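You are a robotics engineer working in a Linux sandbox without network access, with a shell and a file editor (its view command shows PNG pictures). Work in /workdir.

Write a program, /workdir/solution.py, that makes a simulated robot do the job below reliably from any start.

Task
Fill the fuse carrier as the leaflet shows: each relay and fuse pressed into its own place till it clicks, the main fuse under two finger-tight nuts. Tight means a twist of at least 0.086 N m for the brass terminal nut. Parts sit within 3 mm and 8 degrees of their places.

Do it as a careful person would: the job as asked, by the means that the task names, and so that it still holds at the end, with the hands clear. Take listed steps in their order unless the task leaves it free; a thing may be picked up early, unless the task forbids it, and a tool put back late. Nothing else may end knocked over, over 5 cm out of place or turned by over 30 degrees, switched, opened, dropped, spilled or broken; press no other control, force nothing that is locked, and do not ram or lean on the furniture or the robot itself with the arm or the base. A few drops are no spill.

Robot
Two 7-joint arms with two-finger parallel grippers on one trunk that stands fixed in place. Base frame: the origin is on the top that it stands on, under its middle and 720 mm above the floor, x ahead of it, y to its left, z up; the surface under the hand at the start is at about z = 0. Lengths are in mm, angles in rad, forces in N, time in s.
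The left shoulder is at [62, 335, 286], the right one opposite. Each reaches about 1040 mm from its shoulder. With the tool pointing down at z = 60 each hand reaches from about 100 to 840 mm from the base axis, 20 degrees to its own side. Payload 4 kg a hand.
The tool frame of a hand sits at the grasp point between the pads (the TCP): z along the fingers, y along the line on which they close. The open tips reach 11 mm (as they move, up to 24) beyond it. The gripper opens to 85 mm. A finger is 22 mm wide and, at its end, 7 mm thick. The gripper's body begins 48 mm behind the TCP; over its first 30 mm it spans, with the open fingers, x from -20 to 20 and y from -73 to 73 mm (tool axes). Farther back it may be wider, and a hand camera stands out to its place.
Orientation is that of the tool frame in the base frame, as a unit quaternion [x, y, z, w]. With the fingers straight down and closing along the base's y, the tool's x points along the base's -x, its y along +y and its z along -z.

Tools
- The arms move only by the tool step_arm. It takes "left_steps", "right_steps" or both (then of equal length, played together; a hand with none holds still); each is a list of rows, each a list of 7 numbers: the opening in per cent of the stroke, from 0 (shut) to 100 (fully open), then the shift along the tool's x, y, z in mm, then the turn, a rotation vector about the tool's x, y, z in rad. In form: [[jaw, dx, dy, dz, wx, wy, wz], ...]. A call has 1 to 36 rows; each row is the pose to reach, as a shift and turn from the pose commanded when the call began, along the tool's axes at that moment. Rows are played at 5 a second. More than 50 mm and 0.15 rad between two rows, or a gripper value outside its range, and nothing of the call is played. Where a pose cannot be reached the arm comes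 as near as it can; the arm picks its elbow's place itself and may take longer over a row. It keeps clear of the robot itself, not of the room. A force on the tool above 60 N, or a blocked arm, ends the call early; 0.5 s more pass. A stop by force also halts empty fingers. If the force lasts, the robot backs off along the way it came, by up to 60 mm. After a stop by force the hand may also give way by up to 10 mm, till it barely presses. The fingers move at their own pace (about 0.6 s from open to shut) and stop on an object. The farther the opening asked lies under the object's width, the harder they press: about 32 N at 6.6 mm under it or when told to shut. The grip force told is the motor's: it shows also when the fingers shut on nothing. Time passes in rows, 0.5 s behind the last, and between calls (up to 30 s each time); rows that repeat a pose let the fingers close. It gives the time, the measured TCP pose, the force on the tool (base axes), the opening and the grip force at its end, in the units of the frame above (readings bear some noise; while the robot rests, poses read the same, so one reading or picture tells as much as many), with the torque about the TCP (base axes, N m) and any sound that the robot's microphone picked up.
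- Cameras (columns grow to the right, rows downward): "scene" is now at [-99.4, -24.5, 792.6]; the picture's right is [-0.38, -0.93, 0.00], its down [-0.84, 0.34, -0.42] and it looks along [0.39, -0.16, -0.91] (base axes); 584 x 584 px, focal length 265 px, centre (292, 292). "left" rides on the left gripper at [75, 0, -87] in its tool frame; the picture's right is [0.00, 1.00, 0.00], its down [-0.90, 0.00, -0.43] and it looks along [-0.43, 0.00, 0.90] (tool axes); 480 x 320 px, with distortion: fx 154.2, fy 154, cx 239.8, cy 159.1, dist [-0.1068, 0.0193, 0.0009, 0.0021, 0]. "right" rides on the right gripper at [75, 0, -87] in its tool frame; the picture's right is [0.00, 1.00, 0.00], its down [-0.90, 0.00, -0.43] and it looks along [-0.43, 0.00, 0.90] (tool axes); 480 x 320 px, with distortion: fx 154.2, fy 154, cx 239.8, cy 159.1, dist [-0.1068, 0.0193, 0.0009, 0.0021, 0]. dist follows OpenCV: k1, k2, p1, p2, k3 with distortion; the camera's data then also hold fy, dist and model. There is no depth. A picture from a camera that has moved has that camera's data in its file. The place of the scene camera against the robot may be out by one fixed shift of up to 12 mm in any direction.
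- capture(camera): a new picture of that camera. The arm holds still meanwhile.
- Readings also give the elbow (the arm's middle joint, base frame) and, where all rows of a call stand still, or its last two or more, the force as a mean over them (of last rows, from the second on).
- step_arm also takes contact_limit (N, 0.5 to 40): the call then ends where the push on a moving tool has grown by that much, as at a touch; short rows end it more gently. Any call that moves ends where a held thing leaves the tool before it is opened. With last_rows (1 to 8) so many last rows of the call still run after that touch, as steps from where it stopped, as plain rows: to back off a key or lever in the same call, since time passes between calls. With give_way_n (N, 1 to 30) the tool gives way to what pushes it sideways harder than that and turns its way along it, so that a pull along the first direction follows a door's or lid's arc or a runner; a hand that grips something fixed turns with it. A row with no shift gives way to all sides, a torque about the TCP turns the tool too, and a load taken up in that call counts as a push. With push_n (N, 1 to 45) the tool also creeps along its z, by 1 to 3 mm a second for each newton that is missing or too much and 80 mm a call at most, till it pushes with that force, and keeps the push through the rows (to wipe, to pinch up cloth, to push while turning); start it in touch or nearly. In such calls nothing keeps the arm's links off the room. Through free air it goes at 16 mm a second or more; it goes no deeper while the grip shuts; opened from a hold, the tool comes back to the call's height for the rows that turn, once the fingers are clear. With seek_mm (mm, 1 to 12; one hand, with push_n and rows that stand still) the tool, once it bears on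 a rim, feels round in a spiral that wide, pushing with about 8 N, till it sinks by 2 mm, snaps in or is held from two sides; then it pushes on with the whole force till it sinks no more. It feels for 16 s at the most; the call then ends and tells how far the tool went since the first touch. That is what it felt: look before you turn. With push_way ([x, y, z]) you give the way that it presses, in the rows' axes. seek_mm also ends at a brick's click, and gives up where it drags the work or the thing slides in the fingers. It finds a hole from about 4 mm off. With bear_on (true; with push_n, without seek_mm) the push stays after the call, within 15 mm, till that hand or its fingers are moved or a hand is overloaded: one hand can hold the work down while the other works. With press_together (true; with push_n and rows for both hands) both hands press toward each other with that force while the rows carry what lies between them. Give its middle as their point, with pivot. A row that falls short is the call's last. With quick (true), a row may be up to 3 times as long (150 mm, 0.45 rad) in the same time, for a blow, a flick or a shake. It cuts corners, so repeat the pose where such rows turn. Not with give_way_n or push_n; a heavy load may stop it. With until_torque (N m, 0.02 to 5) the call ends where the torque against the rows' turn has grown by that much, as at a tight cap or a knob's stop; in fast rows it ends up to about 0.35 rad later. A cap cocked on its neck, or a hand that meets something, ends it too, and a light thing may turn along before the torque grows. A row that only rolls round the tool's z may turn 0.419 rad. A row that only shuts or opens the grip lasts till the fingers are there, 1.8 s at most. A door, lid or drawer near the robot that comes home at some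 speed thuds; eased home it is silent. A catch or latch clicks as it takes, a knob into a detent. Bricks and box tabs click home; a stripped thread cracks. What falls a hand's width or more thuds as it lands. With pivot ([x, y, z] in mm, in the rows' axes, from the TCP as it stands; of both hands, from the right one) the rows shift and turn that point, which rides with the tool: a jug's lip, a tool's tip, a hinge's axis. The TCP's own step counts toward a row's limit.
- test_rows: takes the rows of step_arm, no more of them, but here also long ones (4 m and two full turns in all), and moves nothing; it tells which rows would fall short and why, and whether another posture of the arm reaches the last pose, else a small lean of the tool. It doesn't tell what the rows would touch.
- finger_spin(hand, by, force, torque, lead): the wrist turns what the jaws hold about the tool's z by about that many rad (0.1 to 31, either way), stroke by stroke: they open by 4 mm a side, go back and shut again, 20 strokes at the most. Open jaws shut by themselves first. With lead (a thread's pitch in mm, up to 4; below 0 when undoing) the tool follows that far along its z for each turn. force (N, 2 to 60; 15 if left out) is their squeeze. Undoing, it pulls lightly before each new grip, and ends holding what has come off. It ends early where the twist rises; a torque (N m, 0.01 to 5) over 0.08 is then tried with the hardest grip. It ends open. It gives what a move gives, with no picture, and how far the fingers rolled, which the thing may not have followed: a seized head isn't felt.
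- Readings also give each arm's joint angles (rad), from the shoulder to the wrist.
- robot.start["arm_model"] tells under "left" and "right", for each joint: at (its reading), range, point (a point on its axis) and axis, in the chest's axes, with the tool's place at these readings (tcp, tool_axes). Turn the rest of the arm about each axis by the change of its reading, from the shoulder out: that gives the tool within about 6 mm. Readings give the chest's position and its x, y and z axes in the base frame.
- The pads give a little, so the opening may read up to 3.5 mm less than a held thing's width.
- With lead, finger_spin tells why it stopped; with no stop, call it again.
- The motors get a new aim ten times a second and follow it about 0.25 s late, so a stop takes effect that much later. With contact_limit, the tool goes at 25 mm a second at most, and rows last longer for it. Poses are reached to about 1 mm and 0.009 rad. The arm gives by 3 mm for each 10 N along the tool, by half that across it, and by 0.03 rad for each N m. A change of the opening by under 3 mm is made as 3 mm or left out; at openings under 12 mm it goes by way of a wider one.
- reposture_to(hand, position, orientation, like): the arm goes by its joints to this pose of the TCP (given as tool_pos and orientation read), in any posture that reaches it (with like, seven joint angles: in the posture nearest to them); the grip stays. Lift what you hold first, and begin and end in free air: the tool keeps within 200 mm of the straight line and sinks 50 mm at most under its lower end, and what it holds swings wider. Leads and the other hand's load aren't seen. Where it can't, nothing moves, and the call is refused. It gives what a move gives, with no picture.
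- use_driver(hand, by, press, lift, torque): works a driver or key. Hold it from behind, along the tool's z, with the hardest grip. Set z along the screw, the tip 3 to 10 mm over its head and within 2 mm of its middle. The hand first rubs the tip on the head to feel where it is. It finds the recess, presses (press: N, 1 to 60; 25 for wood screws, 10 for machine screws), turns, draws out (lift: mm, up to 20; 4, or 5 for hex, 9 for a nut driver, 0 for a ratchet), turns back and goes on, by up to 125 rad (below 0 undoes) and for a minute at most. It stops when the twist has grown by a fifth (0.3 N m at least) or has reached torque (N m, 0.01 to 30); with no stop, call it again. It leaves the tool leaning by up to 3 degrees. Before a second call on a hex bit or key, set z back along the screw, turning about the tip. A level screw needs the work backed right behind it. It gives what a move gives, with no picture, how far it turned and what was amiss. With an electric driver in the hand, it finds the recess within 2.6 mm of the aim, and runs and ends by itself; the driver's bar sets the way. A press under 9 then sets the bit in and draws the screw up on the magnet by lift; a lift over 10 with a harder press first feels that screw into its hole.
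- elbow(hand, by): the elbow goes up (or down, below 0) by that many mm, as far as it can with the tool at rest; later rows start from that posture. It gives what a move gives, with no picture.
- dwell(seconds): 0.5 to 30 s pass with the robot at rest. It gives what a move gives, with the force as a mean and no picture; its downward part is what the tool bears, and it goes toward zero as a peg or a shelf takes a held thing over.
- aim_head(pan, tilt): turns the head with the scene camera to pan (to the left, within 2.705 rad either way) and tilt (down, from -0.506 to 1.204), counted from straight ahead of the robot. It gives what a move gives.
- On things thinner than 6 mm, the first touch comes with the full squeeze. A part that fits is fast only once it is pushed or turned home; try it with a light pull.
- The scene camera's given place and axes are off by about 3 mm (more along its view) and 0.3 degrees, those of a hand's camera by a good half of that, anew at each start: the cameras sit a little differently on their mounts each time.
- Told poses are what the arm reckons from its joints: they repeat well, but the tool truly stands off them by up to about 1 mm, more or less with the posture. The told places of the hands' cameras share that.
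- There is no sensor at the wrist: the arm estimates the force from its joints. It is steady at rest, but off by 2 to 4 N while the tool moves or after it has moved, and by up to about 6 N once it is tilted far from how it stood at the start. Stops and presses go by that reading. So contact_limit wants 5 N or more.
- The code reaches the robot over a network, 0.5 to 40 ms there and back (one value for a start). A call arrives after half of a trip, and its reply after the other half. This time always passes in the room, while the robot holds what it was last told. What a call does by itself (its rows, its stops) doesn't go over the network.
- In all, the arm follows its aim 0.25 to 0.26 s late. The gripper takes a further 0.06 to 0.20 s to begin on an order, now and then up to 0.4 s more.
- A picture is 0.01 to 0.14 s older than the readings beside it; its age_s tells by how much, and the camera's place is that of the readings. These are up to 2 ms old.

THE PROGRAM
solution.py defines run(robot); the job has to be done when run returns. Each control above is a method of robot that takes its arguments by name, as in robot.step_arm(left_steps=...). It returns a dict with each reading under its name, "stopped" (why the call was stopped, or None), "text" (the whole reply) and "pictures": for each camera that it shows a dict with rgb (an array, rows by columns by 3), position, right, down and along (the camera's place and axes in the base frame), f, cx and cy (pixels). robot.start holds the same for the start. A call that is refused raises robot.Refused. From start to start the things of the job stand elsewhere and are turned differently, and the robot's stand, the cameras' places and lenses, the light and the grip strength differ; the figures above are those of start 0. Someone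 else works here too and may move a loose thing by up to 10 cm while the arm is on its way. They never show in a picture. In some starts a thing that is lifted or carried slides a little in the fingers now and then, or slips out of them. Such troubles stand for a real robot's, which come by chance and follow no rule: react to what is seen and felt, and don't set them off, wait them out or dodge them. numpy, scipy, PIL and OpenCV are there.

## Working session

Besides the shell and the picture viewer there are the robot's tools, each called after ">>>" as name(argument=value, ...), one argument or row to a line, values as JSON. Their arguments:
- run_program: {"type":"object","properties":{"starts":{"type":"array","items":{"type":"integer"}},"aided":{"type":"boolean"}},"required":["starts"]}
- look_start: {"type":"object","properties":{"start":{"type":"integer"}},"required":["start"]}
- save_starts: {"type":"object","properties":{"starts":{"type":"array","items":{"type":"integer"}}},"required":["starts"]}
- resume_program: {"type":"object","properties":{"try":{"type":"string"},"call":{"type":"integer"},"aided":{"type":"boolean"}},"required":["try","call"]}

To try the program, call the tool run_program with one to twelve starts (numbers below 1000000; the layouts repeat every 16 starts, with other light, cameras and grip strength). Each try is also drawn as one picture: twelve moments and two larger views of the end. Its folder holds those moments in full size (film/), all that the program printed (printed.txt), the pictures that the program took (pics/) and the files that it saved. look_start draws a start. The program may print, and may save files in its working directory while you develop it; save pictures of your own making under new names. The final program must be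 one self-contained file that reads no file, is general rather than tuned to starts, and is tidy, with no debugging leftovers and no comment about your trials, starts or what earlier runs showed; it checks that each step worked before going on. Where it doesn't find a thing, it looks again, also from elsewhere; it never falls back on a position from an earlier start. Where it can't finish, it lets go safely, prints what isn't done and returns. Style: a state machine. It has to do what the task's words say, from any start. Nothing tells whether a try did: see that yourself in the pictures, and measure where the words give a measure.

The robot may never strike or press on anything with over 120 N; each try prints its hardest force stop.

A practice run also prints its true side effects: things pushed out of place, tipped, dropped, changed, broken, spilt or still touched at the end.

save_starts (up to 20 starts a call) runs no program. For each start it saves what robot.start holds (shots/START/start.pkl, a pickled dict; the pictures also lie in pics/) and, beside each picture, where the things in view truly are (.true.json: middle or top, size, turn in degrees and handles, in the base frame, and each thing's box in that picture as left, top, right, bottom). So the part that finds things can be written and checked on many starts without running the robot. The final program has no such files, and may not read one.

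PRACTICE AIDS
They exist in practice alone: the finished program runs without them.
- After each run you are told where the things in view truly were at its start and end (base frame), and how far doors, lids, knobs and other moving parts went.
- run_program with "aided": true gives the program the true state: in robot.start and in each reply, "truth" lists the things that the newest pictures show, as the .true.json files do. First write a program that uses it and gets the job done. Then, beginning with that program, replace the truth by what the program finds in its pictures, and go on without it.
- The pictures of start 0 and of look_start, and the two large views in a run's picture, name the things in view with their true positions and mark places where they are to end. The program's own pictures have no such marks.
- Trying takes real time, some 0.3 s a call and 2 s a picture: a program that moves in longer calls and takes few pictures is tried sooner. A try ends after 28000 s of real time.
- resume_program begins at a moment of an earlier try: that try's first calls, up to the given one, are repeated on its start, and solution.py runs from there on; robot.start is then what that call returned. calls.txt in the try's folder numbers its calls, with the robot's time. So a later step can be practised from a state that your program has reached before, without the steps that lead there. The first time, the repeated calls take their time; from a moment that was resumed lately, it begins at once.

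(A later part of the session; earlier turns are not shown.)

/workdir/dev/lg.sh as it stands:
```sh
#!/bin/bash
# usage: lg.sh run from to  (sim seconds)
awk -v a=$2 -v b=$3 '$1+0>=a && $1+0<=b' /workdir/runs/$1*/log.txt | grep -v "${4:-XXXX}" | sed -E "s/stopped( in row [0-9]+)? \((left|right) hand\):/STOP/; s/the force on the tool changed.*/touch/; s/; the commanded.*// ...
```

```bash
cd /workdir && cat src/50_plan.py
```

```text
# ---------------------------------------------------------------- choosing grasps and places

STAND_OFF = 70.0
HOVER = 85.0
OVER_RIM = 22.0
THREAD_LENGTH = 8.9         # from where a nut sits when it is set on, to home
STROKE = 1.0
HAND_OVER_COST = 3.0
PARK_COST = 16.0


class Grasp:
    """A pose of the tool in a part's frame. A rough one only serves to get the part out into the open."""

    def __init__(self, tool, width, cost=0.0, rough=False, margin=1.0):
        self.tool, self.width, self.cost, self.rough = tool, width, cost, rough
        self.margin = margin        # the room that the hand wants with it
        self.lean = math.acos(np.clip(-tool[2, 2], -1, 1))
        self.may_seat = self.lean < 0.5 and not rough


@functools.lru_cache(maxsize=None)
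def grasps_of(kind):
    """The grasps with the pads flat on two sides of a part's body, the firmest first."""
    middle, half = (kind.low + kind.high) / 2, (kind.high - kind.low) / 2
    grasps = []
    for along, across in itertools.permutations(range(3), 2):
        if np.ptp(kind.corners[:, across]) > 2 * half[across] + 1:
            continue
        aside, width = 3 - along - across, 2 * half[across]
        face = np.stack(np.meshgrid(*[np.arange(0.5 - h, h) if i != across else [0] for i, h in enumerate(half)]), -1)
        face = middle + face.reshape(-1, 3)
        deepest = min(2 * half[along] - (3.5 if kind is NUT else 1.7), 21)
        depths = [deepest] + [depth for depth in (14, 10.5, 8, 6, 4.3) if depth < deepest - 1.2]
        for sign, flip, depth, lean, slide in itertools.product(
                (1, -1), (1, -1), depths, (0, 0.1, -0.1, 0.26, -0.26, 0.46, -0.46, 0.68, -0.68),
                (0, 4, -4, 8, -8, 12, -12, 15, -15)):
            approach, closing = sign * np.eye(3)[along], flip * np.eye(3)[across]
            rotation = np.array([np.cross(closing, approach), closing, approach]).T @ spins(lean, 1)
            tip = middle + approach * (depth - half[along] - PAD_HALF * abs(math.sin(lean))) + slide * np.eye(3)[aside]
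            local = (face - tip) @ rotation
            area = np.count_nonzero((np.abs(local[:, 0]) < PAD_HALF) & (local[:, 2] < 0))
            if area >= 50 and (kind is not NUT or abs((middle - tip) @ rotation[:, 0]) < PAD_HALF - 2.5):
                cost = 1.2 * math.log(460 / area) + 2.5 * abs(lean) + 0.03 * abs(slide)
                grasps.append(Grasp(pose(tip - tip_reach(width) * rotation[:, 2], rotation), width, cost))
    return sorted(grasps, key=lambda grasp: grasp.cost)


def rough_grasps(thing, leans):
    """Grasps at any turn and at some leans, across whatever corners of the part lie between the pads."""
    corners = [solid.corners() for solid in thing.solids()]
    shares = np.linspace(0, 1, 8)[:, None, None, None]
    points = np.vstack([(c[:, None] + shares * (c - c[:, None])).reshape(-1, 3) for c in corners])
    grasps = []
    for yaw, lean, slide, lift in itertools.product(np.arange(24) * math.pi / 12, leans, (0, 6, -6, 12, -12), (1.7, 4.5, 7.7)):
        frame = pose((*thing.middle[:2], points[:, 2].min() + lift), turn(Z * yaw) @ DOWN) @ pose(X * slide)
        frame = moved(frame @ pose(rotation=spins(lean, 1)), Z * PAD_HALF * abs(math.sin(lean)))
        local = apply(inverse(frame), points)
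        local = local[(np.abs(local[:, 0]) < PAD_HALF) & (local[:, 2] < -1.5)]
        if len(local) < 20:
            continue
        low, high = local[:, 1].min(), local[:, 1].max()
        skew = abs(local[local[:, 1] < low + 1, 0].mean() - local[local[:, 1] > high - 1, 0].mean()) / (high - low + 1)
        if 7 < high - low < 72 and skew < 0.5 and (thing.kind is not NUT or abs(slide) < PAD_HALF - 2.5):
            tool = frame @ pose((0, (low + high) / 2, -tip_reach(high - low)))
            cost = 3 + 3 * skew + 2.5 * abs(lean) + 0.06 * abs(slide) + 0.2 * lift
            grasps.append(Grasp(inverse(thing.frame) @ tool, high - low, cost, rough=True))
    return sorted(grasps, key=lambda grasp: grasp.cost)


@functools.lru_cache(maxsize=50000)
def hands_fit(a, b):
    """Whether two hands leave each other room on one part, while either is open."""
    return all(hand_clearance(inverse(one.tool) @ two.tool, two.width + 10, hand_bulk(round(one.width)))
               > 1.2 + a.margin for one, two in ((a, b), (b, a)))


def overhead_posture(arm, room):
    """A posture with the hand over the carrier's sockets, in which it can roll all the way round."""
    bulk, options = Bulk(room.solids()), []
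    for x, y, z in itertools.product((0, 50), (20, -40, 80), (110, 150)):
        station = arm.station([pose(apply(room.carrier, (x, y, z)), DOWN)], bulk)
        if station:
            postures = station.postures[:, 0] * [1, 1, 1, 1, 1, 1, 0]
            costs = arm.discomfort(postures) + travel_cost(postures[:, :6], arm.joints[:6])
            options.append((costs.min() + (x + abs(y - 20) + z) / 60, postures[costs.argmin()]))
    if not options:
        raise Trouble(f"the {arm.hand} hand doesn't reach over the carrier")
    return min(options, key=lambda option: option[0])[1]


def swing_of(tool, stud, height):
    """The five poses of a stroke about a stud, from the pose in the middle of a stroke on a nut that is home."""
    return [moved(twisted(pose(stud), Z * angle) @ moved(tool, -stud), Z * height)
            for angle in np.linspace(STROKE / 2, -STROKE / 2, 5)]


def tips_on(point, rotation):
    """The pose in which the lowest edge of the shut finger tips lies on a point."""
    tips = hand_skin(0)[0] @ rotation.T
    return pose(point - tips[tips[:, 2] < tips[:, 2].min() + 0.1].mean(axis=0), rotation)


class Move:
    """A planned use of one arm: its grasp, the part's frame, the station, how wide it opens there, and the cost."""

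    def __init__(self, grasp, frame, station, opening, cost):
        self.grasp, self.frame, self.station, self.opening, self.cost = grasp, frame, station, opening, cost
        self.arm, self.tool = station.arm, frame @ grasp.tool


class Planner:
    """Plans how one step's part gets from where it is to its place."""

    def __init__(self, rig, step):
        self.rig, self.room, self.step, self.kind = rig, rig.room, step, LEAFLET[step][0]
        self.fixed = Bulk(self.room.bounds() + self.room.fixtures())
        self.round_place = Bulk(self.fixed.solids + self.room.fitted_solids()).near(self.room.place(step)[:3, 3], 260)
        self.seatings = {}
        self.shunned = []

    def shun(self, arm, tool):
        """Notes an arm's pose that didn't work out."""
        self.shunned.append((arm, tool))
        self.seatings.clear()

    def dislike(self, arm, tool):
        return sum(1.5 for other, bad in self.shunned
                   if other is arm and apart(bad, tool)[0] < 25 and apart(bad, tool)[1] < 0.3)

    def entry(self, arm, grasp, frame, ways, bulk, plays):
        """The move that brings a grasp down to a frame, or None.

        It takes the first of some ways in that the arm can go, each a list of offsets, and the widest play that fits.
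        """
        tool = frame @ grasp.tool
        for play in plays:
            room = hand_clearance(tool, grasp.width + play, bulk)
            if room > grasp.margin:
                break
        else:
            return None
        if hand_clearance(tool, grasp.width, bulk) < grasp.margin:
            return None
        for way in ways:
            poses = [moved(tool, offset) for offset in way] + [tool]
            station = arm.station(poses, self.fixed)
            passed = poses[0], between(*poses[:2], 0.57), between(*poses[-2:], 0.8)
            if station and all(hand_clearance(one, grasp.width + play, bulk) > grasp.margin for one in passed):
                break
        else:
            return None
        cost = 0.1 * (plays[0] - play) + 0.3 * max(1.7 - room, 0) + self.dislike(arm, tool)
        return Move(grasp, frame, station, grasp.width + play, cost)

    def ways_in(self, arm):
        """The ways down to the place: from straight above, or from a little aside."""
        inward = unit((arm.chain.shoulder - self.room.place(self.step)[:3, 3]) * (1, 1, 0))
        return [(Z * HOVER + shift, Z * OVER_RIM) for shift in (0, 35 * inward, 25 * X)]

    def seating(self, arm, grasp):
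        """The best move that puts the part home with a grasp, or None. A nut only goes onto its stud."""
        if not grasp.may_seat:
            return None
        if (arm, grasp) not in self.seatings:
            place, moves = moved(self.room.place(self.step), Z * THREAD_LENGTH * (self.kind is NUT)), []
            for k in range(self.kind.symmetry):
                frame = rolled_by(place, 2 * math.pi * k / self.kind.symmetry)
                move = self.entry(arm, grasp, frame, self.ways_in(arm), self.round_place, (9, 6, 3.5))
                if move:
                    move.cost += 0.8 * k * (self.kind is not NUT) + 4 * grasp.lean + min(move.station.costs.min(), 4)
                    moves.append(move)
            self.seatings[arm, grasp] = min(moves, key=lambda move: move.cost, default=None)
        return self.seatings[arm, grasp]

    def wrenching(self):
        """The best move that turns a nut, or None. The pads grip it with their edges, clear of the main fuse's body."""
        place, moves = self.room.place(self.step), []
        outward = X * np.sign(LEAFLET[self.step][2])
        for arm, yaw, lean in itertools.product(self.rig.arms, (0, math.pi), (0, 0.1, -0.1, 0.2, -0.2)):
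            rotation = turn(Y * lean) @ turn(Z * yaw) @ DOWN
            grasp = Grasp(backed(pose(turn(Y * lean) @ outward * 6.5 - 0.5 * Z, rotation), tip_reach(NUT_WIDTH)), NUT_WIDTH)
            swing = swing_of(place @ grasp.tool, place[:3, 3], 0)
            for way in self.ways_in(arm):
                poses = [moved(swing[2], offset) for offset in way] + [swing[0], swing[2], swing[4]]
                station = arm.station(poses, self.fixed)
                if station and min(hand_clearance(tool, NUT_WIDTH + 8, self.round_place) for tool in poses) > 0:
                    cost = station.cost() + 8 * abs(lean) + self.dislike(arm, swing[2])
                    moves.append(Move(grasp, place, station, NUT_WIDTH + 8, cost))
                    break
        return min(moves, key=lambda move: move.cost, default=None)

    def pressing(self):
        """The best move that sets the shut finger tips on the top of the part in its place, or None."""
        place, moves = self.room.place(self.step), []
        for arm, yaw, lean in itertools.product(self.rig.arms, np.arange(4) * math.pi / 2, (0, 0.2, -0.2)):
            grasp = Grasp(tips_on(Z * self.kind.high[2], turn(Y * lean) @ turn(Z * yaw) @ DOWN), 0)
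            moves.append(self.entry(arm, grasp, place, self.ways_in(arm), self.round_place, (0,)))
        return min(filter(None, moves), key=lambda move: move.cost + move.station.cost() + 20 * move.grasp.lean, default=None)

    def takers(self, arm):
        """The arm's ways to put the part home, the best first."""
        if arm not in self.seatings:
            grasps = [grasp for grasp in grasps_of(self.kind) if grasp.lean < 0.3]
            moves = filter(None, (self.seating(arm, grasp) for grasp in grasps[:500]))
            self.seatings[arm] = sorted(itertools.islice(moves, 80), key=lambda move: move.grasp.cost + move.cost)
        return self.seatings[arm]

    def take_overs(self, giver, grasp):
        """The other arm's seating moves whose grasps fit beside the giver's, the best first."""
        return (move for move in self.takers(giver.other) if not grasp.rough and hands_fit(grasp, move.grasp))

    def onward(self, arm, grasp):
        """The cost of the rest of the step once an arm holds the part."""
        seating = self.seating(arm, grasp)
        if seating:
            return seating.cost
        taker = next(self.take_overs(arm, grasp), None)
        return HAND_OVER_COST + taker.grasp.cost + taker.cost if taker else PARK_COST

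    def least_onward(self, arm, grasp):
        if grasp.may_seat and self.takers(arm):
            return self.takers(arm)[0].cost - 0.5
        takers = self.takers(arm.other)
        return min(HAND_OVER_COST + takers[0].grasp.cost + takers[0].cost, PARK_COST) if takers else PARK_COST

    def best_pick(self, grasps, frame, bulk):
        best, floors = None, {}
        for grasp, arm in itertools.product(grasps, self.rig.arms):
            if best and grasp.cost + floors.get(arm, 0) + self.least_onward(arm, grasp) > best.cost:
                continue
            ways = [(Z * STAND_OFF,), (-STAND_OFF * (frame @ grasp.tool)[:3, 2],)]
            move = self.entry(arm, grasp, frame, ways, bulk, (14, 9, 5))
            if move:
                move.cost += 0.5 * move.station.cost()
                floors[arm] = min(floors.get(arm, np.inf) + 0.01, move.cost)
                move.cost += grasp.cost
                if not best or move.cost + self.least_onward(arm, grasp) < best.cost:
                    move.cost += self.onward(arm, grasp)
                    best = move if not best or move.cost < best.cost else best
        return best

    def pick(self, thing):
        """The best move that takes up a loose part, its cost being that of the whole step; or None."""
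        bulk = Bulk(self.room.solids(but=thing)).near(thing.middle, 260)
        square = [grasp for grasp in grasps_of(self.kind) if thing.frame[2, :3] @ grasp.tool[:3, 2] < -0.7]
        move = self.best_pick(square, thing.frame, bulk)
        for leans in ((0, 0.3, -0.3), (0.6, -0.6), (0.95, -0.95)):
            move = move or self.best_pick(rough_grasps(thing, leans), thing.frame, bulk)
        return move

    def ways_out(self, thing):
        """The shifts by which a part can slide into the open, those that end with the most room first."""
        around, points = Bulk(self.room.solids(but=thing)[1:]), apply(thing.frame, [(0, 0, 0), *thing.kind.corners])
        least, ways = np.minimum(around.distance(points) - 1.5, 2), []
        for heading, length in itertools.product(np.arange(16) * math.pi / 8, (30, 55)):
            shift = length * turn(Z * heading)[:, 0]
            if (around.distance(points + np.linspace(0, 1, 9)[:, None, None] * shift) >= least).all():
                room = around.distance(thing.middle + shift + [0 * Z, 80 * Z])
                ways.append((np.minimum(room, (50, 110)) @ (1, 0.5) - 0.1 * length, shift))
        return [shift for _, shift in sorted(ways, key=lambda way: -way[0])]

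    def dragging(self, thing):
        """The move that sets the shut finger tips on a part and slides it into the open, or None."""
        bulk, tools = Bulk(self.room.solids(but=thing)).near(thing.middle, 320), []
        for lean, heading, yaw in itertools.product((0, 0.25, 0.45, 0.65), *[np.arange(8) * math.pi / 4] * 2):
            if lean or not heading:
                rotation = turn(lean * turn(Z * heading)[:, 0]) @ turn(Z * yaw) @ DOWN
                tools += [(8 * lean, tips_on(thing.top, rotation)),
                          (8 * lean + 4, backed(pose(thing.top, rotation), tip_reach(0)))]
        tools = sorted((one for one in tools if hand_clearance(backed(one[1], -1), 0, bulk) > 1.5), key=lambda one: one[0])
        for shift in self.ways_out(thing)[:8]:
            moves = []
            for (cost, tool), arm in itertools.product(tools[:60], self.rig.arms):
                poses = [backed(tool, STAND_OFF), tool, moved(tool, shift), backed(moved(tool, shift), STAND_OFF)]
                passed = poses + [between(a, b, 0.5) for a, b in zip(poses, poses[1:])]
                station = all(hand_clearance(one, 0, bulk) > 1.5 for one in passed) and arm.station(poses, self.fixed)
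                if station:
                    cost += 0.5 * station.cost() + self.dislike(arm, tool)
                    moves.append(Move(Grasp(inverse(thing.frame) @ tool, 0), thing.frame, station, 0, cost))
            if moves:
                return min(moves, key=lambda move: move.cost)
        return None

    def backdrop(self, tool, point):
        """How much bare top lies behind a point as a hand's camera sees it, from 0 to 1."""
        eye = apply(tool, CAMERA_MOUNT[:3, 3])
        if eye[2] < point[2] + 30:
            return 0.0
        behind = eye + (point - eye) * eye[2] / (eye[2] - point[2])
        room = Bulk(self.room.fixtures()).distance(behind[None])[0]
        return float(ramp(room, 20, 90) * self.room.on_bench(behind, 90))

    def meeting(self, giver, held, seating):
        """Stations for a hand-over, one for the giver and one for the taker; or None."""
        taker, random = giver.other, giver.random
        turns = Rotation.random(4000, random_state=random).as_matrix()
        give, take = turns @ held.tool[:3, 2], turns @ seating.grasp.tool[:3, 2]
        turns = turns[(give[:, 2] < 0.15) & (take[:, 2] < 0.15) & (giver.side * (take - give)[:, 1] > 0.5)]
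        furniture, options = Bulk(self.room.fixtures()), []
        for rotation in turns[:220]:
            frame = pose(random.uniform((170, -280, 85), (450, 280, 230)), rotation)
            a, b = frame @ held.tool, frame @ seating.grasp.tool
            giving = giver.station([a, backed(a, STAND_OFF)])
            taking = giving and taker.station([backed(b, STAND_OFF), b])
            if taking:
                taking.costs = taking.costs + seating.station.costs_from(taking.postures[:, 1]).min(axis=1)
                below = furniture.distance(frame[None, :3, 3] * (1, 1, 0))[0]
                sight = sum(self.backdrop(backed(tool, STAND_OFF), frame[:3, 3]) for tool in (a, b))
                cost = frame[2, 3] / 90 + 1.5 * ramp(below, 70, 10) - (1.5 if giver.load.colour in PLAIN else 0.6) * sight
                options.append((cost + giving.cost() + taking.cost(), giving, taking))
        bulk = Bulk(self.room.solids())
        for _, *stations in sorted(options, key=lambda option: option[0])[:60]:
            giving, taking = (station.only(np.min([station.arm.clearance(joints, bulk) for joints in
                                                   station.postures.transpose(1, 0, 2)], axis=0) > 16)
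                              for station in stations)
            if giving and taking:
                giving = giving.only([giving.costs_from(giver.joints).argmin()])
                there = Bulk(giver.solids(giving.postures[0, 0]))
                gone = Bulk(giver.solids(giving.postures[0, 1]))
                taking = taking.only(np.min([taker.clearance(taking.postures[:, k], bulk, LINKS)
                                             for k, bulk in ((0, there), (1, there), (1, gone))], axis=0) > 25)
                if taking and taker.clearance(taking.postures[:, 0], there).max() > 0:
                    return giving, taking
        return None

    def parking(self, arm, grasp):
        """The move that lays the held part on a free spot from which the step can go on, or None."""
        thing = arm.load
        if grasp.rough:
            upright = thing.frame[:3, :3]
        else:
            up = max(np.vstack([np.eye(3), -np.eye(3)]), key=lambda axis: -axis @ grasp.tool[:3, 2])
            upright = turn_onto(up, Z)
        bulk = Bulk(self.room.solids())
        spots = level_grid(pose(), np.arange(140, 500, 30.0), np.arange(-330, 331, 30.0)).reshape(-1, 3)
        room = Bulk(self.room.solids()[1:]).distance(spots + 12 * Z)
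        rank = np.abs(spots[:, 1]) / 100 + np.abs(spots[:, 0] - 280) / 150 + np.maximum(75 - room, 0) / 10
        options = []
        for spot, yaw in itertools.product(spots[np.argsort(rank)[:8]], np.arange(8) * math.pi / 4):
            frame = pose(spot, turn(Z * yaw) @ upright)
            tips = apply(frame @ grasp.tool, hand_skin(round(grasp.width))[0])
            frame = moved(frame, Z * max(0.3 - apply(frame, thing.kind.corners)[:, 2].min(), 1.5 - tips[:, 2].min()))
            move = self.entry(arm, grasp, frame, [(Z * STAND_OFF,)], bulk.near(spot, 260), (12,))
            if move:
                options.append((move.cost + 0.5 * move.station.cost() + 0.1 * len(options) ** 0.5, move))
        moves = [move for _, move in sorted(options, key=lambda option: option[0])]
        for move in moves[:6] if not grasp.rough else ():
            thing.frame = move.frame
            again = self.pick(thing)
            if again and again.cost < PARK_COST:
                return move
        return moves[0] if moves else None

    def lookout(self, target, distance, whim=0.0, aslant=False):
        """A station from which a hand's camera looks down on a target, or None; with whim not always the best."""
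        bulk, options, random = Bulk(self.room.solids() + self.room.berth()), [], self.rig.arms[0].random
        for arm, yaw, (slant, heading) in itertools.product(
                self.rig.arms, np.arange(8) * math.pi / 4 + random.uniform(0, 0.8),
                ((0.3, 0), (0.0, 0), (0.4, 1.4), (0.4, -1.4), (0.55, 0))):
            ray = turn(Z * (yaw + heading)) @ (math.sin(slant), 0, -math.cos(slant))
            rotation = turn(Z * yaw) @ DOWN
            rotation = turn(0.6 * turn_of(turn_onto(rotation @ (-0.3, 0, 0.954), ray))) @ rotation
            tool = pose(target - distance * ray - rotation @ CAMERA_MOUNT[:3, 3], rotation)
            station = min(tool[0, 3], apply(tool, -Z * arm.chain.hand)[0]) > 50 and arm.station([tool])
            if station:
                cost = station.cost() + 6 * self.room.hidden(target, tool) + self.dislike(arm, tool)
                cost += 12 * (0.55 - slant) if aslant else slant
                options.append((cost + random.uniform(0, whim), station))
        for _, station in sorted(options, key=lambda option: option[0]):
            station = station.only(station.arm.clearance(station.postures[:, 0], bulk) > 10)
            if station:
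                return station
        return self.lookout(target, distance + 45, whim, aslant) if distance < 330 else None
```

```bash
cd /workdir && grep -n "#91 \|#93 \|#96 " runs/027_start71/log.txt | cut -c1-600; sed -n 88,97p runs/027_start71/joints.txt | cut -c1-300; grep -c "would meet" runs/02[0-7]_start*/log.txt | grep -v ":0"
```

```text
157: 184.8     #91 repost l 0  [ 238.9 -454.4  345.1] gap 22.3 F [-2.6 -0.7 -2.3] j7 -1.84 span 0.80 off 0.01 dt 3.0
159: 186.7     #93 step_a l 8  [ 191.7 -336.3  170.5] gap 22.3 F [-0.3 -1.6  0.8] j7 -1.34 left hand out of reach, approached as far as the arm can: row 7 (row 7: the arm would meet the other arm; short by 8.0 mm and 0.035 rad)
163: 189.0     #96 step_a l 3  [ 192.5 -336.8  106.6] gap 22.3 F [ 0.2 -1.5  0.8] j7 -1.33
434;right;[-0.496, 0.695, -1.196, 2.224, -1.073, 0.585, 2.131];[-0.126, 1.089, -0.632, 2.093, -1.581, 0.628, 2.37];[-0.14, 1.101, -0.656, 2.088, -1.57, 0.604, 2.36];2.40
436;left;[-0.138, 0.079, -0.098, 1.649, -0.246, 1.435, 2.534];[0.0, 0.874, -0.312, 1.395, -0.325, 1.494, 2.995];[0.0, 0.875, -0.31, 1.394, -0.326, 1.497, 2.997];2.70
445;right;[-0.262, 0.983, -0.572, 2.121, -1.344, 0.733, 2.189];[-0.653, 0.911, -0.705, 2.168, -0.99, 0.796, 2.058];[-0.644, 0.908, -0.693, 2.169, -0.999, 0.804, 2.069];2.80
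446;right;[-0.653, 0.911, -0.705, 2.168, -0.99, 0.796, 2.058];[-0.911, 0.546, -0.44, 1.833, -0.689, 1.168, 2.142];[-0.905, 0.544, -0.428, 1.834, -0.696, 1.171, 2.153];1.90
447;right;[-0.911, 0.546, -0.44, 1.833, -0.689, 1.168, 2.142];[-1.004, 0.604, -0.41, 1.635, -0.393, 1.157, 2.192];[-1.002, 0.603, -0.408, 1.633, -0.39, 1.162, 2.189];1.60
448;left;[-0.14, 0.984, -0.654, 1.571, -0.115, 1.22, 2.805];[0.368, 0.866, -0.314, 1.524, -0.206, 1.309, 2.147];[0.388, 0.857, -0.279, 1.529, -0.229, 1.309, 2.166];2.60
449;left;[0.368, 0.866, -0.314, 1.524, -0.206, 1.309, 2.147];[1.0, 0.77, 0.23, 1.323, -0.291, 1.22, 1.258];[1.03, 0.773, 0.287, 1.326, -0.33, 1.228, 1.29];3.30
450;left;[1.0, 0.77, 0.23, 1.323, -0.291, 1.22, 1.258];[1.545, 0.785, 0.661, 1.314, -0.483, 1.206, 0.717];[1.54, 0.781, 0.653, 1.317, -0.476, 1.2, 0.715];2.30
464;left;[1.538, 0.778, 0.646, 1.321, -0.471, 1.196, 0.71];[1.201, 0.719, -0.211, 1.354, 0.166, 1.276, 1.431];[1.22, 0.717, -0.178, 1.352, 0.145, 1.28, 1.448];4.10
465;left;[1.201, 0.719, -0.211, 1.354, 0.166, 1.276, 1.431];[1.26, 0.682, -0.52, 1.721, 0.431, 0.855, 1.805];[1.26, 0.679, -0.514, 1.722, 0.422, 0.853, 1.815];2.00
runs/023_start70/log.txt:1
runs/027_start71/log.txt:2
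```

```bash
cd /workdir && grep -n "^\(63\|64\|80\|91\|92\|93\|100\);" runs/027_start71/joints.txt | cut -c1-300; W=170 dev/lg.sh 027_start71 250 300 | head -50; cat dev/rec.py | head -60; grep -n "refused" runs/027_start*/log.txt | cut -d: -f1 | uniq -c
```

```text
18:63;right;[0.072, 0.278, 0.244, 1.991, -0.073, 1.049, 0.056];[0.937, -0.869, 1.337, 1.665, 0.857, 1.648, 0.08];[0.948, -0.887, 1.316, 1.663, 0.874, 1.672, 0.056];3.70
19:64;right;[0.937, -0.869, 1.337, 1.665, 0.857, 1.648, 0.08];[0.976, -0.911, 1.377, 1.649, 0.892, 1.674, 0.08];[0.98, -0.93, 1.355, 1.651, 0.909, 1.695, 0.056];0.90
26:80;left;[1.237, 0.7, -0.243, 1.429, 0.253, 1.089, -1.059];[1.531, 0.981, 0.632, 0.817, -0.564, 1.379, -2.646];[1.54, 0.982, 0.658, 0.823, -0.585, 1.379, -2.634];5.20
27:91;left;[1.532, 0.979, 0.635, 0.824, -0.567, 1.375, -2.641];[1.368, 0.934, 0.216, 0.403, -0.25, 1.272, -1.838];[1.37, 0.934, 0.219, 0.4, -0.252, 1.273, -1.843];3.00
 250.9 #171 s l 2 [191.9 -335.7 169.8] gap 22.3 F [-1.2 -1. -0.5] j7 -1.35
 250.9 refused Rure_to reposture_to was refused: it found no way there; nothing moved
 251.8 #173 s l 2 [191.9 -335.8 170. ] gap 22.3 F [-1.1 -1.1 -0.5] j7 -1.35
 252.9 #174 s l 3 [191.9 -335.8 169.9] gap 22.3 F [-1.1 -1. -0.4] j7 -1.35
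 252.9 #175 look 27 left
 252.9 carrier [28] [223.4 -223.7 41.1] yaw -0.15 mount [0. 0. 0.] [0. 0. 0.] []
 254.2 #176 s l 3 [192.7 -336.9 107.2] gap 22.3 F [-0.3 -2.9 0.9] j7 -1.35
 254.2 TROUBLE the left hand ended 9 mm from its aim: None
 254.2 STATE recover step 1 cpu 27
 255.1 #177 s l 2 [192.7 -336.8 107.2] gap 22.3 F [-0.3 -3. 1. ] j7 -1.35
 256.4 #178 s l 4 [192.1 -336. 170.7] gap 22.3 F [-0.6 -0.8 0.5] j7 -1.36
 256.4 STATE tighten step 1 cpu 27
 257.4 #179 s l 2 [191.9 -335.9 170. ] gap 22.3 F [-0.6 -1. 0.6] j7 -1.36
 257.4 refused Rure_to reposture_to was refused: it found no way there; nothing moved
 258.4 #181 s l 2 [191.9 -335.9 170.1] gap 22.3 F [-0.5 -0.9 0.6] j7 -1.36
 259.5 #182 s l 3 [191.9 -335.9 170.1] gap 22.3 F [-0.5 -0.9 0.5] j7 -1.36
 259.5 #183 look 28 left
 259.5 carrier [28] [223.5 -223.8 41.2] yaw -0.18 mount [0. 0. 0.] [0. 0. 0.] []
 260.7 #184 s l 3 [193.4 -336.6 107.3] gap 22.3 F [0. -0.7 -0.2] j7 -1.33
 260.7 TROUBLE the left hand ended 9 mm from its aim: None
 260.7 STATE recover step 1 cpu 27
 261.6 #185 s l 2 [193.3 -336.7 107.4] gap 22.3 F [0. -0.7 -0.1] j7 -1.33
 263.0 #186 s l 4 [192.8 -335.5 170.9] gap 22.3 F [-2.7 -2.3 -0.4] j7 -1.34
 263.0 STATE give_up brass nut for (-25, -108) step 1 cpu 27
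 263.0 STATE next_step step 1 cpu 27
 263.0 STATE find brass nut for (25, -108) step 2 cpu 27
 263.0 STATE inspect step 2 cpu 27
 267.3 #187 R l 0 [195.3 -248.7 200.9] gap 22.3 F [0.6 -4.1 -0.7] j7 -1.49 span 0.52 off 0.02 dt 4.3
 269.3 #188 R l 0 [122.9 -148.6 98.6] gap 22.3 F [0.4 -2. 0. ] j7 -1.73 span 0.51 off 0.02 dt 2.0
 270.8 #189 s l 3 [122.8 -148.7 98.6] gap 85.2 F [0.4 -2. 0. ] j7 -1.73
 270.8 #190 look 29 left
 273.2 #191 s l 9 [123. -148.3 98.8] gap 85.2 F [-1.4 -2.4 1. ] j7 -1.17
 273.2 #192 look 30 left
 273.2 examine brass nut [125.2 -148.3 5.5] -> brass nut m0.95 at [124.5 -147.7 5.5] z[0.0, 0.0, 1.0] | err [0.5 0.3 -0.5] yaw 29.0 tilt 0
 273.2 STATE pick step 2 cpu 30
 275.1 #193 s l 2 [122.9 -148.3 98.6] gap 31.3 F [-1.4 -2.4 1.1] j7 -1.17
 276.9 #194 R l 0 [120.1 -148.1 98. ] gap 31.3 F [0.1 -0.1 -1.3] j7 -1.49 span 0.34 off 0.01 dt 1.8
 280.4 #195 s l 13 cl8 [120.6 -148.3 27.9] gap 31.3 F [-0.8 -0.6 1.2] j7 -1.47
 281.9 #196 s l 3 [120.6 -148.2 27.8] gap 13.3 F [-0.7 -0.7 1.2] j7 -1.47
 283.4 #197 s l 5 cl12 [120.3 -148.7 43.1] gap 13.3 F [-1.3 -1.5 -2.1] j7 -1.48
 284.8 #198 s l 4 [120.5 -148.8 98.3] gap 13.3 F [-2. -0.9 -1.9] j7 -1.49
 284.8 STATE carry step 2 left cpu 30
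 284.8 grasp w 17.0 tip [-3.9 -0. -2.1] z [0.0, -0.0, -1.0] y [0.0, -1.0, 0.0] False
 284.8 STATE line_up step 2 left cpu 30
 284.8 grasp w 13.3 tip [-3.9 -0. -2.2] z [0.0, -0.0, -1.0] y [0.0, -1.0, 0.0] False
 286.7 #199 R l 0 [199.7 -199.1 160.8] gap 13.3 F [-0.5 -1.5 0.5] j7 -1.08 span 0.41 off 0.01 dt 1.9
 288.7 #200 R l 0 [264.8 -265.1 185.7] gap 13.3 F [-1.9 -0.6 0.5] j7 -0.65 span 0.44 off 0.02 dt 2.0
 291.9 #201 R l 0 [247.5 -327.1 170.8] gap 13.3 F [-0.6 -1.9 1. ] j7 0.24 span 0.89 off 0.01 dt 3.2
 293.1 #202 s l 3 [247.5 -327.1 170.7] gap 13.3 F [-0.5 -2. 1. ] j7 0.24
 293.1 #203 look 31 left
# rebuilds recorded looks
exec(open('/workdir/dev/ld.py').read())
KINDS={k.name:k for k in (MAIN,NUT,RELAY,CARTRIDGE,BLADE)}
def looks(run):
    f=open((glob.glob('/workdir/runs/%s/looks.pkl'%run)+glob.glob('/workdir/runs/%s*/looks.pkl'%run))[0],'rb'); out=[]
    while True:
        try: out.append(pickle.load(f))
        except EOFError: return out
def thing_of(p):
    if not p: return None
    t=Thing(KINDS[p[0]],p[1],p[2].copy(),p[3]); t.blur,t.examined=p[4:6]; return t
def pic_of(rec): return {**rec['picture'],'rgb':cv2.imdecode(rec['picture']['rgb'],-1)}
def rig_at(rec,mounts=None):
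    rig=Rig(FR(rec['readings'])); room=rig.room
    room.bench,room.carrier,room.leaflet,room.rack,loose,fitted=rec['room']
    room.loose=[thing_of(p) for p in loose]; room.fitted={s:Thing(*LEAFLET[s][:2],room.place(s)) for s in fitted}
    for i,(a,(m,tc,load,grip)) in enumerate(zip(rig.arms,rec['arms'])): a.mount_error,a.top_colour,a.load,a.grip=m if mounts is None else mounts[i],tc,thing_of(load),grip
    return rig
def view_of(rec,mounts=None):
    rig=rig_at(rec,mounts); return rig,rig.view(pic_of(rec),rig.arms[HANDS.index(rec['hand'])])
def near_truth(rec,p): return min(rec['truth'],key=lambda t:np.linalg.norm(np.array(t['centre'])-p)) if rec['truth'] else None
def recalibrated(L):
    mounts=[]; fits=[]
    for k in (0,3):
        views=[view_of(r,[np.eye(4)]*2)[1] for r in L[k:k+3]]; c=L[k]['room'][1]
        s=[openings_in(v,c,30) for v in views]
        c,m=fit_carrier(views,s,c,(20,20,0.7,0.002,0.002,0.1),(2,2,3,0.005,0.005,0.005)); mounts.append(m); fits.append((c,views,s))
    return mounts,fits
      1 runs/027_start51/log.txt
      8 runs/027_start70/log.txt
     14 runs/027_start71/log.txt
      1 runs/027_start76/log.txt
      6 runs/027_start79/log.txt
      2 runs/027_start80/log.txt
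      4 runs/027_start81/log.txt
      4 runs/027_start82/log.txt
      6 runs/027_start84/log.txt
      8 runs/027_start85/log.txt
```

```bash
cd /workdir && cat src/20_chain.py src/25_room.py; cat dev/patch.py | head -80
```

```text
# ---------------------------------------------------------------- arm kinematics

class Chain:
    """Closed-form kinematics of one arm; the first joint is the free parameter."""

    FIRST_JOINT = np.arange(-2.8, 2.81, 0.14)
    FLIP = np.diag([-1.0, -1.0, 1.0])

    def __init__(self, model, chest):
        points = np.array(model["point"] + [model["tcp"]], float)
        axes = np.array(model["axis"], float)
        for i, angle in enumerate(model["at"]):
            back = turn(-unit(axes[i]) * angle)
            points[i + 1:] = (points[i + 1:] - points[i]) @ back.T + points[i]
            axes[i + 1:] = axes[i + 1:] @ back.T
        self.sign = np.sign(axes.sum(axis=1))
        self.range = np.array(model["range"], float)
        self.shoulder = np.array([*points[0, :2], points[1, 2]]) + chest
        self.upper, self.fore, self.hand = np.diff(points[[1, 3, 5, 7], 2])
        self.offsets = points[2, 1] - points[0, 1], points[5, 1] - points[2, 1]

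    def forward(self, joints):
        """Elbows, wrists, tool positions and tool rotations for a stack of postures."""
        a = np.atleast_2d(joints) * self.sign
        r = spins(a[:, 0], 2) @ spins(a[:, 1], 1)
        elbow = self.shoulder + r[:, :, 1] * self.offsets[0]
        r = r @ spins(a[:, 2], 2)
        elbow = elbow + r @ [0, self.offsets[1], self.upper]
        r = r @ spins(a[:, 3], 1)
        wrist = elbow + r[:, :, 2] * self.fore
        r = r @ spins(a[:, 4], 2) @ spins(a[:, 5], 1) @ spins(a[:, 6], 2) @ self.FLIP
        return elbow, wrist, wrist + r[:, :, 2] * self.hand, r

    def postures(self, tool, first=FIRST_JOINT):
        """All postures within the joints' ranges that reach a tool pose."""
        a1 = np.tile(first * self.sign[0], 2)
        side = np.repeat([1.0, -1.0], len(first))
        u = (tool[:3, 3] - self.hand * tool[:3, 2] - self.shoulder) @ spins(a1, 2) - self.offsets[0] * Y
        c4 = ((u ** 2).sum(axis=1) - self.offsets[1] ** 2 - self.upper ** 2 - self.fore ** 2)
        c4 /= 2 * self.upper * self.fore
        a4 = np.arccos(np.clip(c4, -1, 1))
        vx, vy, vz = self.fore * np.sin(a4), self.offsets[1], self.upper + self.fore * np.cos(a4)
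        rest = vx ** 2 + vy ** 2 - u[:, 1] ** 2
        ok = (rest > 0) & (a4 > self.range[3, 0]) & (a4 < self.range[3, 1])
        if not ok.any():
            return np.zeros((0, 7))
        a1, a4, u, vx, vz, wx = a1[ok], a4[ok], u[ok], vx[ok], vz[ok], side[ok] * np.sqrt(rest[ok])
        a3 = np.arctan2(u[:, 1], wx) - np.arctan2(vy, vx)
        a2 = np.arctan2(u[:, 0], u[:, 2]) - np.arctan2(wx, vz)
        r = spins(a1, 2) @ spins(a2, 1) @ spins(a3, 2) @ spins(a4, 1)
        w = r.transpose(0, 2, 1) @ tool[:3, :3] @ self.FLIP
        a = np.c_[a1, a2, a3, a4, np.arctan2(w[:, 1, 2], w[:, 0, 2]),
                  np.arccos(np.clip(w[:, 2, 2], -1, 1)), np.arctan2(w[:, 2, 1], -w[:, 2, 0])]
        mirrored = a * [1, 1, 1, 1, 1, -1, 1] + [0, 0, 0, 0, math.pi, 0, math.pi]
        joints = wrap(np.vstack([a, mirrored]) * self.sign)
        return joints[self.slack(joints).min(axis=1) > 0]

    def slack(self, joints):
        """How far each joint is from its nearer end."""
        return np.minimum(joints - self.range[:, 0], self.range[:, 1] - joints)


# ---------------------------------------------------------------- what stands and lies about

class Thing:
    """A part that has been seen."""

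    def __init__(self, kind, colour, frame, merit=0.0):
        self.kind, self.colour, self.frame = kind, colour, frame
        self.merit = merit          # how well the pictures bear it out, from 0 to 1
        self.weight = 0.0           # the same in pixels
        self.others = ()            # the other sorts that it might be
        self.blur = 0.0             # millimetres to a pixel in the best picture of it
        self.shade = 0.0            # of a relay: the votes for grey, less those for black
        self.examined = 0           # how often it was seen from close by and from two sides
        self.failures = 0           # tries to take it that came to nothing

    @property
    def middle(self):
        return self.frame[:3, 3]

    @property
    def top(self):
        """The point of its upper side that lies over the middle of its body."""
        middle, half = (self.kind.low + self.kind.high) / 2, (self.kind.high - self.kind.low) / 2
        return apply(self.frame, middle) + Z / (np.abs(self.frame[2, :3]) / half).max()

    @property
    def sort(self):
        return self.kind, self.colour

    @property
    def name(self):
        return f"{self.colour} {self.kind.name}"

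    def solids(self):
        return placed(self.kind.solids, self.frame)

    def swung(self, angle):
        """A copy that is turned about the upright through its body."""
        other = copy.copy(self)
        other.frame = pose(self.top, turn(Z * angle)) @ moved(self.frame, -self.top)
        return other


class Room:
    """The bench and all that is known to be on it."""

    def __init__(self, shoulders):
        self.columns = [disc(x, y, radius, low, z + high) for x, y, z in shoulders
                        for radius, low, high in ((50, 0, 0), (62, z - 55, 60))]
        self.bench = None           # lowest and highest x and y
        self.carrier = self.leaflet = self.rack = None
        self.loose = []
        self.fitted = {}
        self.bumps = []             # where something unseen has stopped an arm

    def furniture(self):
        known = ((CARRIER + STUDS, self.carrier), (LEAFLET_STAND, self.leaflet), ([RACK], self.rack))
        return [solid for shape, frame in known if frame is not None for solid in placed(shape, frame)]

    def fixtures(self):
        return POST + self.columns + self.furniture()

    def berth(self):
        """The room to leave round the leaflet, which a touch would push away."""
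        shape = [Solid(solid.frame, solid.half + 25) for solid in LEAFLET_STAND]
        return [] if self.leaflet is None else placed(shape, self.leaflet)

    def bounds(self):
        """The top, and walls round the bench's far edge and its sides."""
        if self.leaflet is None:
            return [block(0, 0, 3000, 3000, -500, 0), block(1000, 0, 500, 3000, 0, 280)]
        (_, right), (far, left) = self.bench + [[12], [-12]]
        return [block(0, 0, 3000, 3000, -500, 0), block(far + 500, 0, 500, 3000, 0, 2000),
                block(0, right - 500, 3000, 500, 0, 2000), block(0, left + 500, 3000, 500, 0, 2000)]

    def fitted_solids(self):
        return [solid for thing in self.fitted.values() for solid in thing.solids()]

    def solids(self, but=None):
        loose = [solid for thing in self.loose if thing is not but for solid in thing.solids()]
        return self.bounds() + self.fixtures() + self.fitted_solids() + loose

    def wanted(self):
        """The sorts of the parts that aren't home yet."""
        return list(dict.fromkeys(line[:2] for step, line in enumerate(LEAFLET) if step not in self.fitted))

    def in_doubt(self, thing):
        """Whether a part is a relay that might still be either black or grey."""
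        return (thing.colour in PLAIN and all((RELAY, colour) in self.wanted() for colour in PLAIN)
                and abs(thing.shade) < 0.9 and thing.examined < 4)

    def forget_doubles(self, thing):
        """Drops the entries close to a part that may well be other sightings of it."""
        self.loose = [other for other in self.loose
                      if other is thing or thing.sort not in other.others or apart(other.frame, thing.frame)[0] > 30]

    def place(self, step):
        """The frame of a step's part when it is home."""
        kind, _, x, y = LEAFLET[step]
        return self.carrier @ pose((x, y, kind.seat))

    def hidden(self, target, tool):
        """How far the fixtures stand between a hand's camera and a part at a point, from 0 to 1."""
        eye = apply(tool, CAMERA_MOUNT[:3, 3])
        line = np.linspace(target + 30 * unit(eye - target), eye, 30)
        return float(ramp(Bulk(self.fixtures()).distance(line).min(), 14, 4))

    def on_bench(self, points, margin):
        flat = np.asarray(points)[..., :2]
        return ((flat > self.bench[0] + margin) & (flat < self.bench[1] - margin)).all(axis=-1)

    def tops(self):
        """The raised level faces that a part may lie on: their frames and half sizes."""
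        faces = ((self.carrier, HOUSING.half[:2]), (self.rack, RACK.half[:2]))
        return [(frame, half) for frame, half in faces if frame is not None]




# ================================================================ development logging
import pickle, time, traceback
np.set_printoptions(precision=1, suppress=True, linewidth=220)
LOG = open('log.txt', 'w', buffering=1); DUMP = open('looks.pkl', 'wb'); JOINTS = open('joints.txt', 'w', buffering=1)
class G: job = None; truth = []; n = 0; state = ''; calls = 0
def clock(): return G.job.rig.readings.get('clock', 0) if G.job else 0
def log(*a): print('%6.1f' % clock(), *a, file=LOG)
def plain_thing(t): return (t.kind.name, t.colour, t.frame.copy(), t.merit, t.blur, t.examined)
def nearest_truth(p):
    if not G.truth: return None
    return min(G.truth, key=lambda t: np.linalg.norm(np.array(t['centre']) - p))
def versus(thing):
    t = nearest_truth(thing.middle); f = thing.frame
    s = '%s m%.2f at %s z%s' % (thing.name, thing.merit, thing.middle, f[:3, 2].round(2).tolist())
    if t:
        e = thing.middle - t['centre']; ok = t['name'].startswith(thing.name) or thing.kind is MAIN and 'main' in t['name'] or thing.kind is NUT and 'nut' in t['name']
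        s += ' | %s err %s yaw %s tilt %s%s' % ('' if ok else t['name'], e, t['yaw'], t['tilt'], '' if ok and np.linalg.norm(e) < 5 else ' WRONG')
    return s
_call = Rig.call
def call(self, name, **kw):
    G.calls += 1; t0 = clock(); q0 = np.array(self.readings.get(kw.get('hand', 'left') + '_joint angles'))
    try: _call(self, name, **kw)
    except Trouble as e: log('   refused', name, e); raise
    hand = kw.get('hand') or ('left' if 'left_steps' in kw else 'right'); r = self.readings
    extra = [x for x in r['text'].split('\n') if not x.startswith(('clock', 'left_', 'right_', 'chest', 'head', 'right joints', 'left joints'))]
    opts = {k: v for k, v in kw.items() if k in ('contact_limit', 'push_n', 'seek_mm', 'by', 'until_torque')}
    if name == 'reposture_to':
        q = np.array(r[hand + '_joint angles']); span = np.abs(q - q0).max()
        extra = ['span %.2f off %.2f dt %.1f' % (span, np.abs(q - kw['like']).max(), clock() - t0)] + extra
        print(G.calls, hand, q0.tolist(), q.tolist(), np.round(kw['like'], 3).tolist(), '%.2f' % (clock() - t0), sep=';', file=JOINTS)
    log('    #%d' % G.calls, name[:6], hand[0], len(kw.get(hand + '_steps', ())), opts or '', np.array(r[hand + '_tool_pos']), 'gap', r[hand + '_finger_gap'],
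        'F', np.array(r[hand + '_wrist_force']), 'j7 %.2f' % r[hand + '_joint angles'][6], *extra)
Rig.call = call
def picture(self):
    G.calls += 1
    r = self.rig.robot.capture(camera=self.hand); G.truth = r.get('truth') or []; p = r['pictures'][self.hand]; room = self.rig.room
    rec = dict(n=G.n, call=G.calls, hand=self.hand, state=G.state, step=G.job.step, truth=G.truth, picture={**p, 'rgb': cv2.imencode('.png', p['rgb'])[1]},
               readings={k: v for k, v in self.rig.readings.items() if k not in ('pictures', 'truth')},
               arms=[(a.mount_error, a.top_colour, a.load and plain_thing(a.load), a.grip) for a in self.rig.arms],
               room=(room.bench, room.carrier, room.leaflet, room.rack, [plain_thing(t) for t in room.loose], list(room.fitted)),
               thing=G.job.thing and plain_thing(G.job.thing))
    pickle.dump(rec, DUMP); DUMP.flush(); log('    #%d' % G.calls, 'look', G.n, self.hand); G.n += 1
    return p
Arm.picture = picture
_stock = take_stock
def take_stock(view, room):
    before = list(room.loose); _stock(view, room)
    for t in before:
        if t not in room.loose: log('  - gone', t.name, t.middle)
    for t in room.loose:
        if t not in before: log('  + new', versus(t))
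_examine = examine
def examine(views, thing, room):
    t = _examine(views, thing, room); log('  examine', thing.name, thing.middle, '->', t and versus(t)); return t
_mg = Job.measure_grip
def measure_grip(self, views):
    arm = self.holder; g0 = arm.grip.copy(); _mg(self, views); d = arm.grip[:3, 3] - g0[:3, 3]
    log('  grip moved', d, 'turned', np.degrees(turn_of(arm.grip[:3, :3] @ g0[:3, :3].T)), versus(self.thing), 'x%s' % self.thing.frame[:3, 0].round(2).tolist())
Job.measure_grip = measure_grip
_fit = fit_carrier
def fit_carrier(views, sightings, carrier, a, b):
    c, m = _fit(views, sightings, carrier, a, b); t = [t for t in G.truth if 'carrier' in t['name']]
    log('  carrier', [len(p) for p, _ in sightings], c[:3, 3], 'yaw %.2f' % np.degrees(turn_of(c[:3, :3])[2]), 'mount', m[:3, 3], np.degrees(turn_of(m[:3, :3])), t and (t[0]['centre'], t[0]['yaw']))
    return c, m
def wrap_state(name):
    f = getattr(Job, name)
    def g(self):
        G.state = name; h = self.holder
        log('STATE', name, self.title(self.step) if name in ('find', 'done', 'give_up') else '', 'step', self.step, h.hand if h else '', 'cpu %.0f' % time.process_time())
        if name == 'line_up' or name == 'carry': log('  grasp w %.1f' % self.grasp.width, 'tip', apply(inverse(h.grip), Z * tip_reach(self.grasp.width)), 'z', inverse(h.grip)[:3, 2].round(2).tolist(), 'y', inverse(h.grip)[:3, 1].round(2).tolist(), self.grasp.rough)
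        if clock() > TIME_LIMIT and name not in ('report', 'finish'): return self.report
        try: return f(self)
        except Trouble as e: log('TROUBLE', e); raise
    setattr(Job, name, g)
for _n in STATES.split(): wrap_state(_n)
def run(robot):
    G.job = Job(robot)
    if ONLY: G.job.to_do = list(ONLY); G.job.rounds = 5
```

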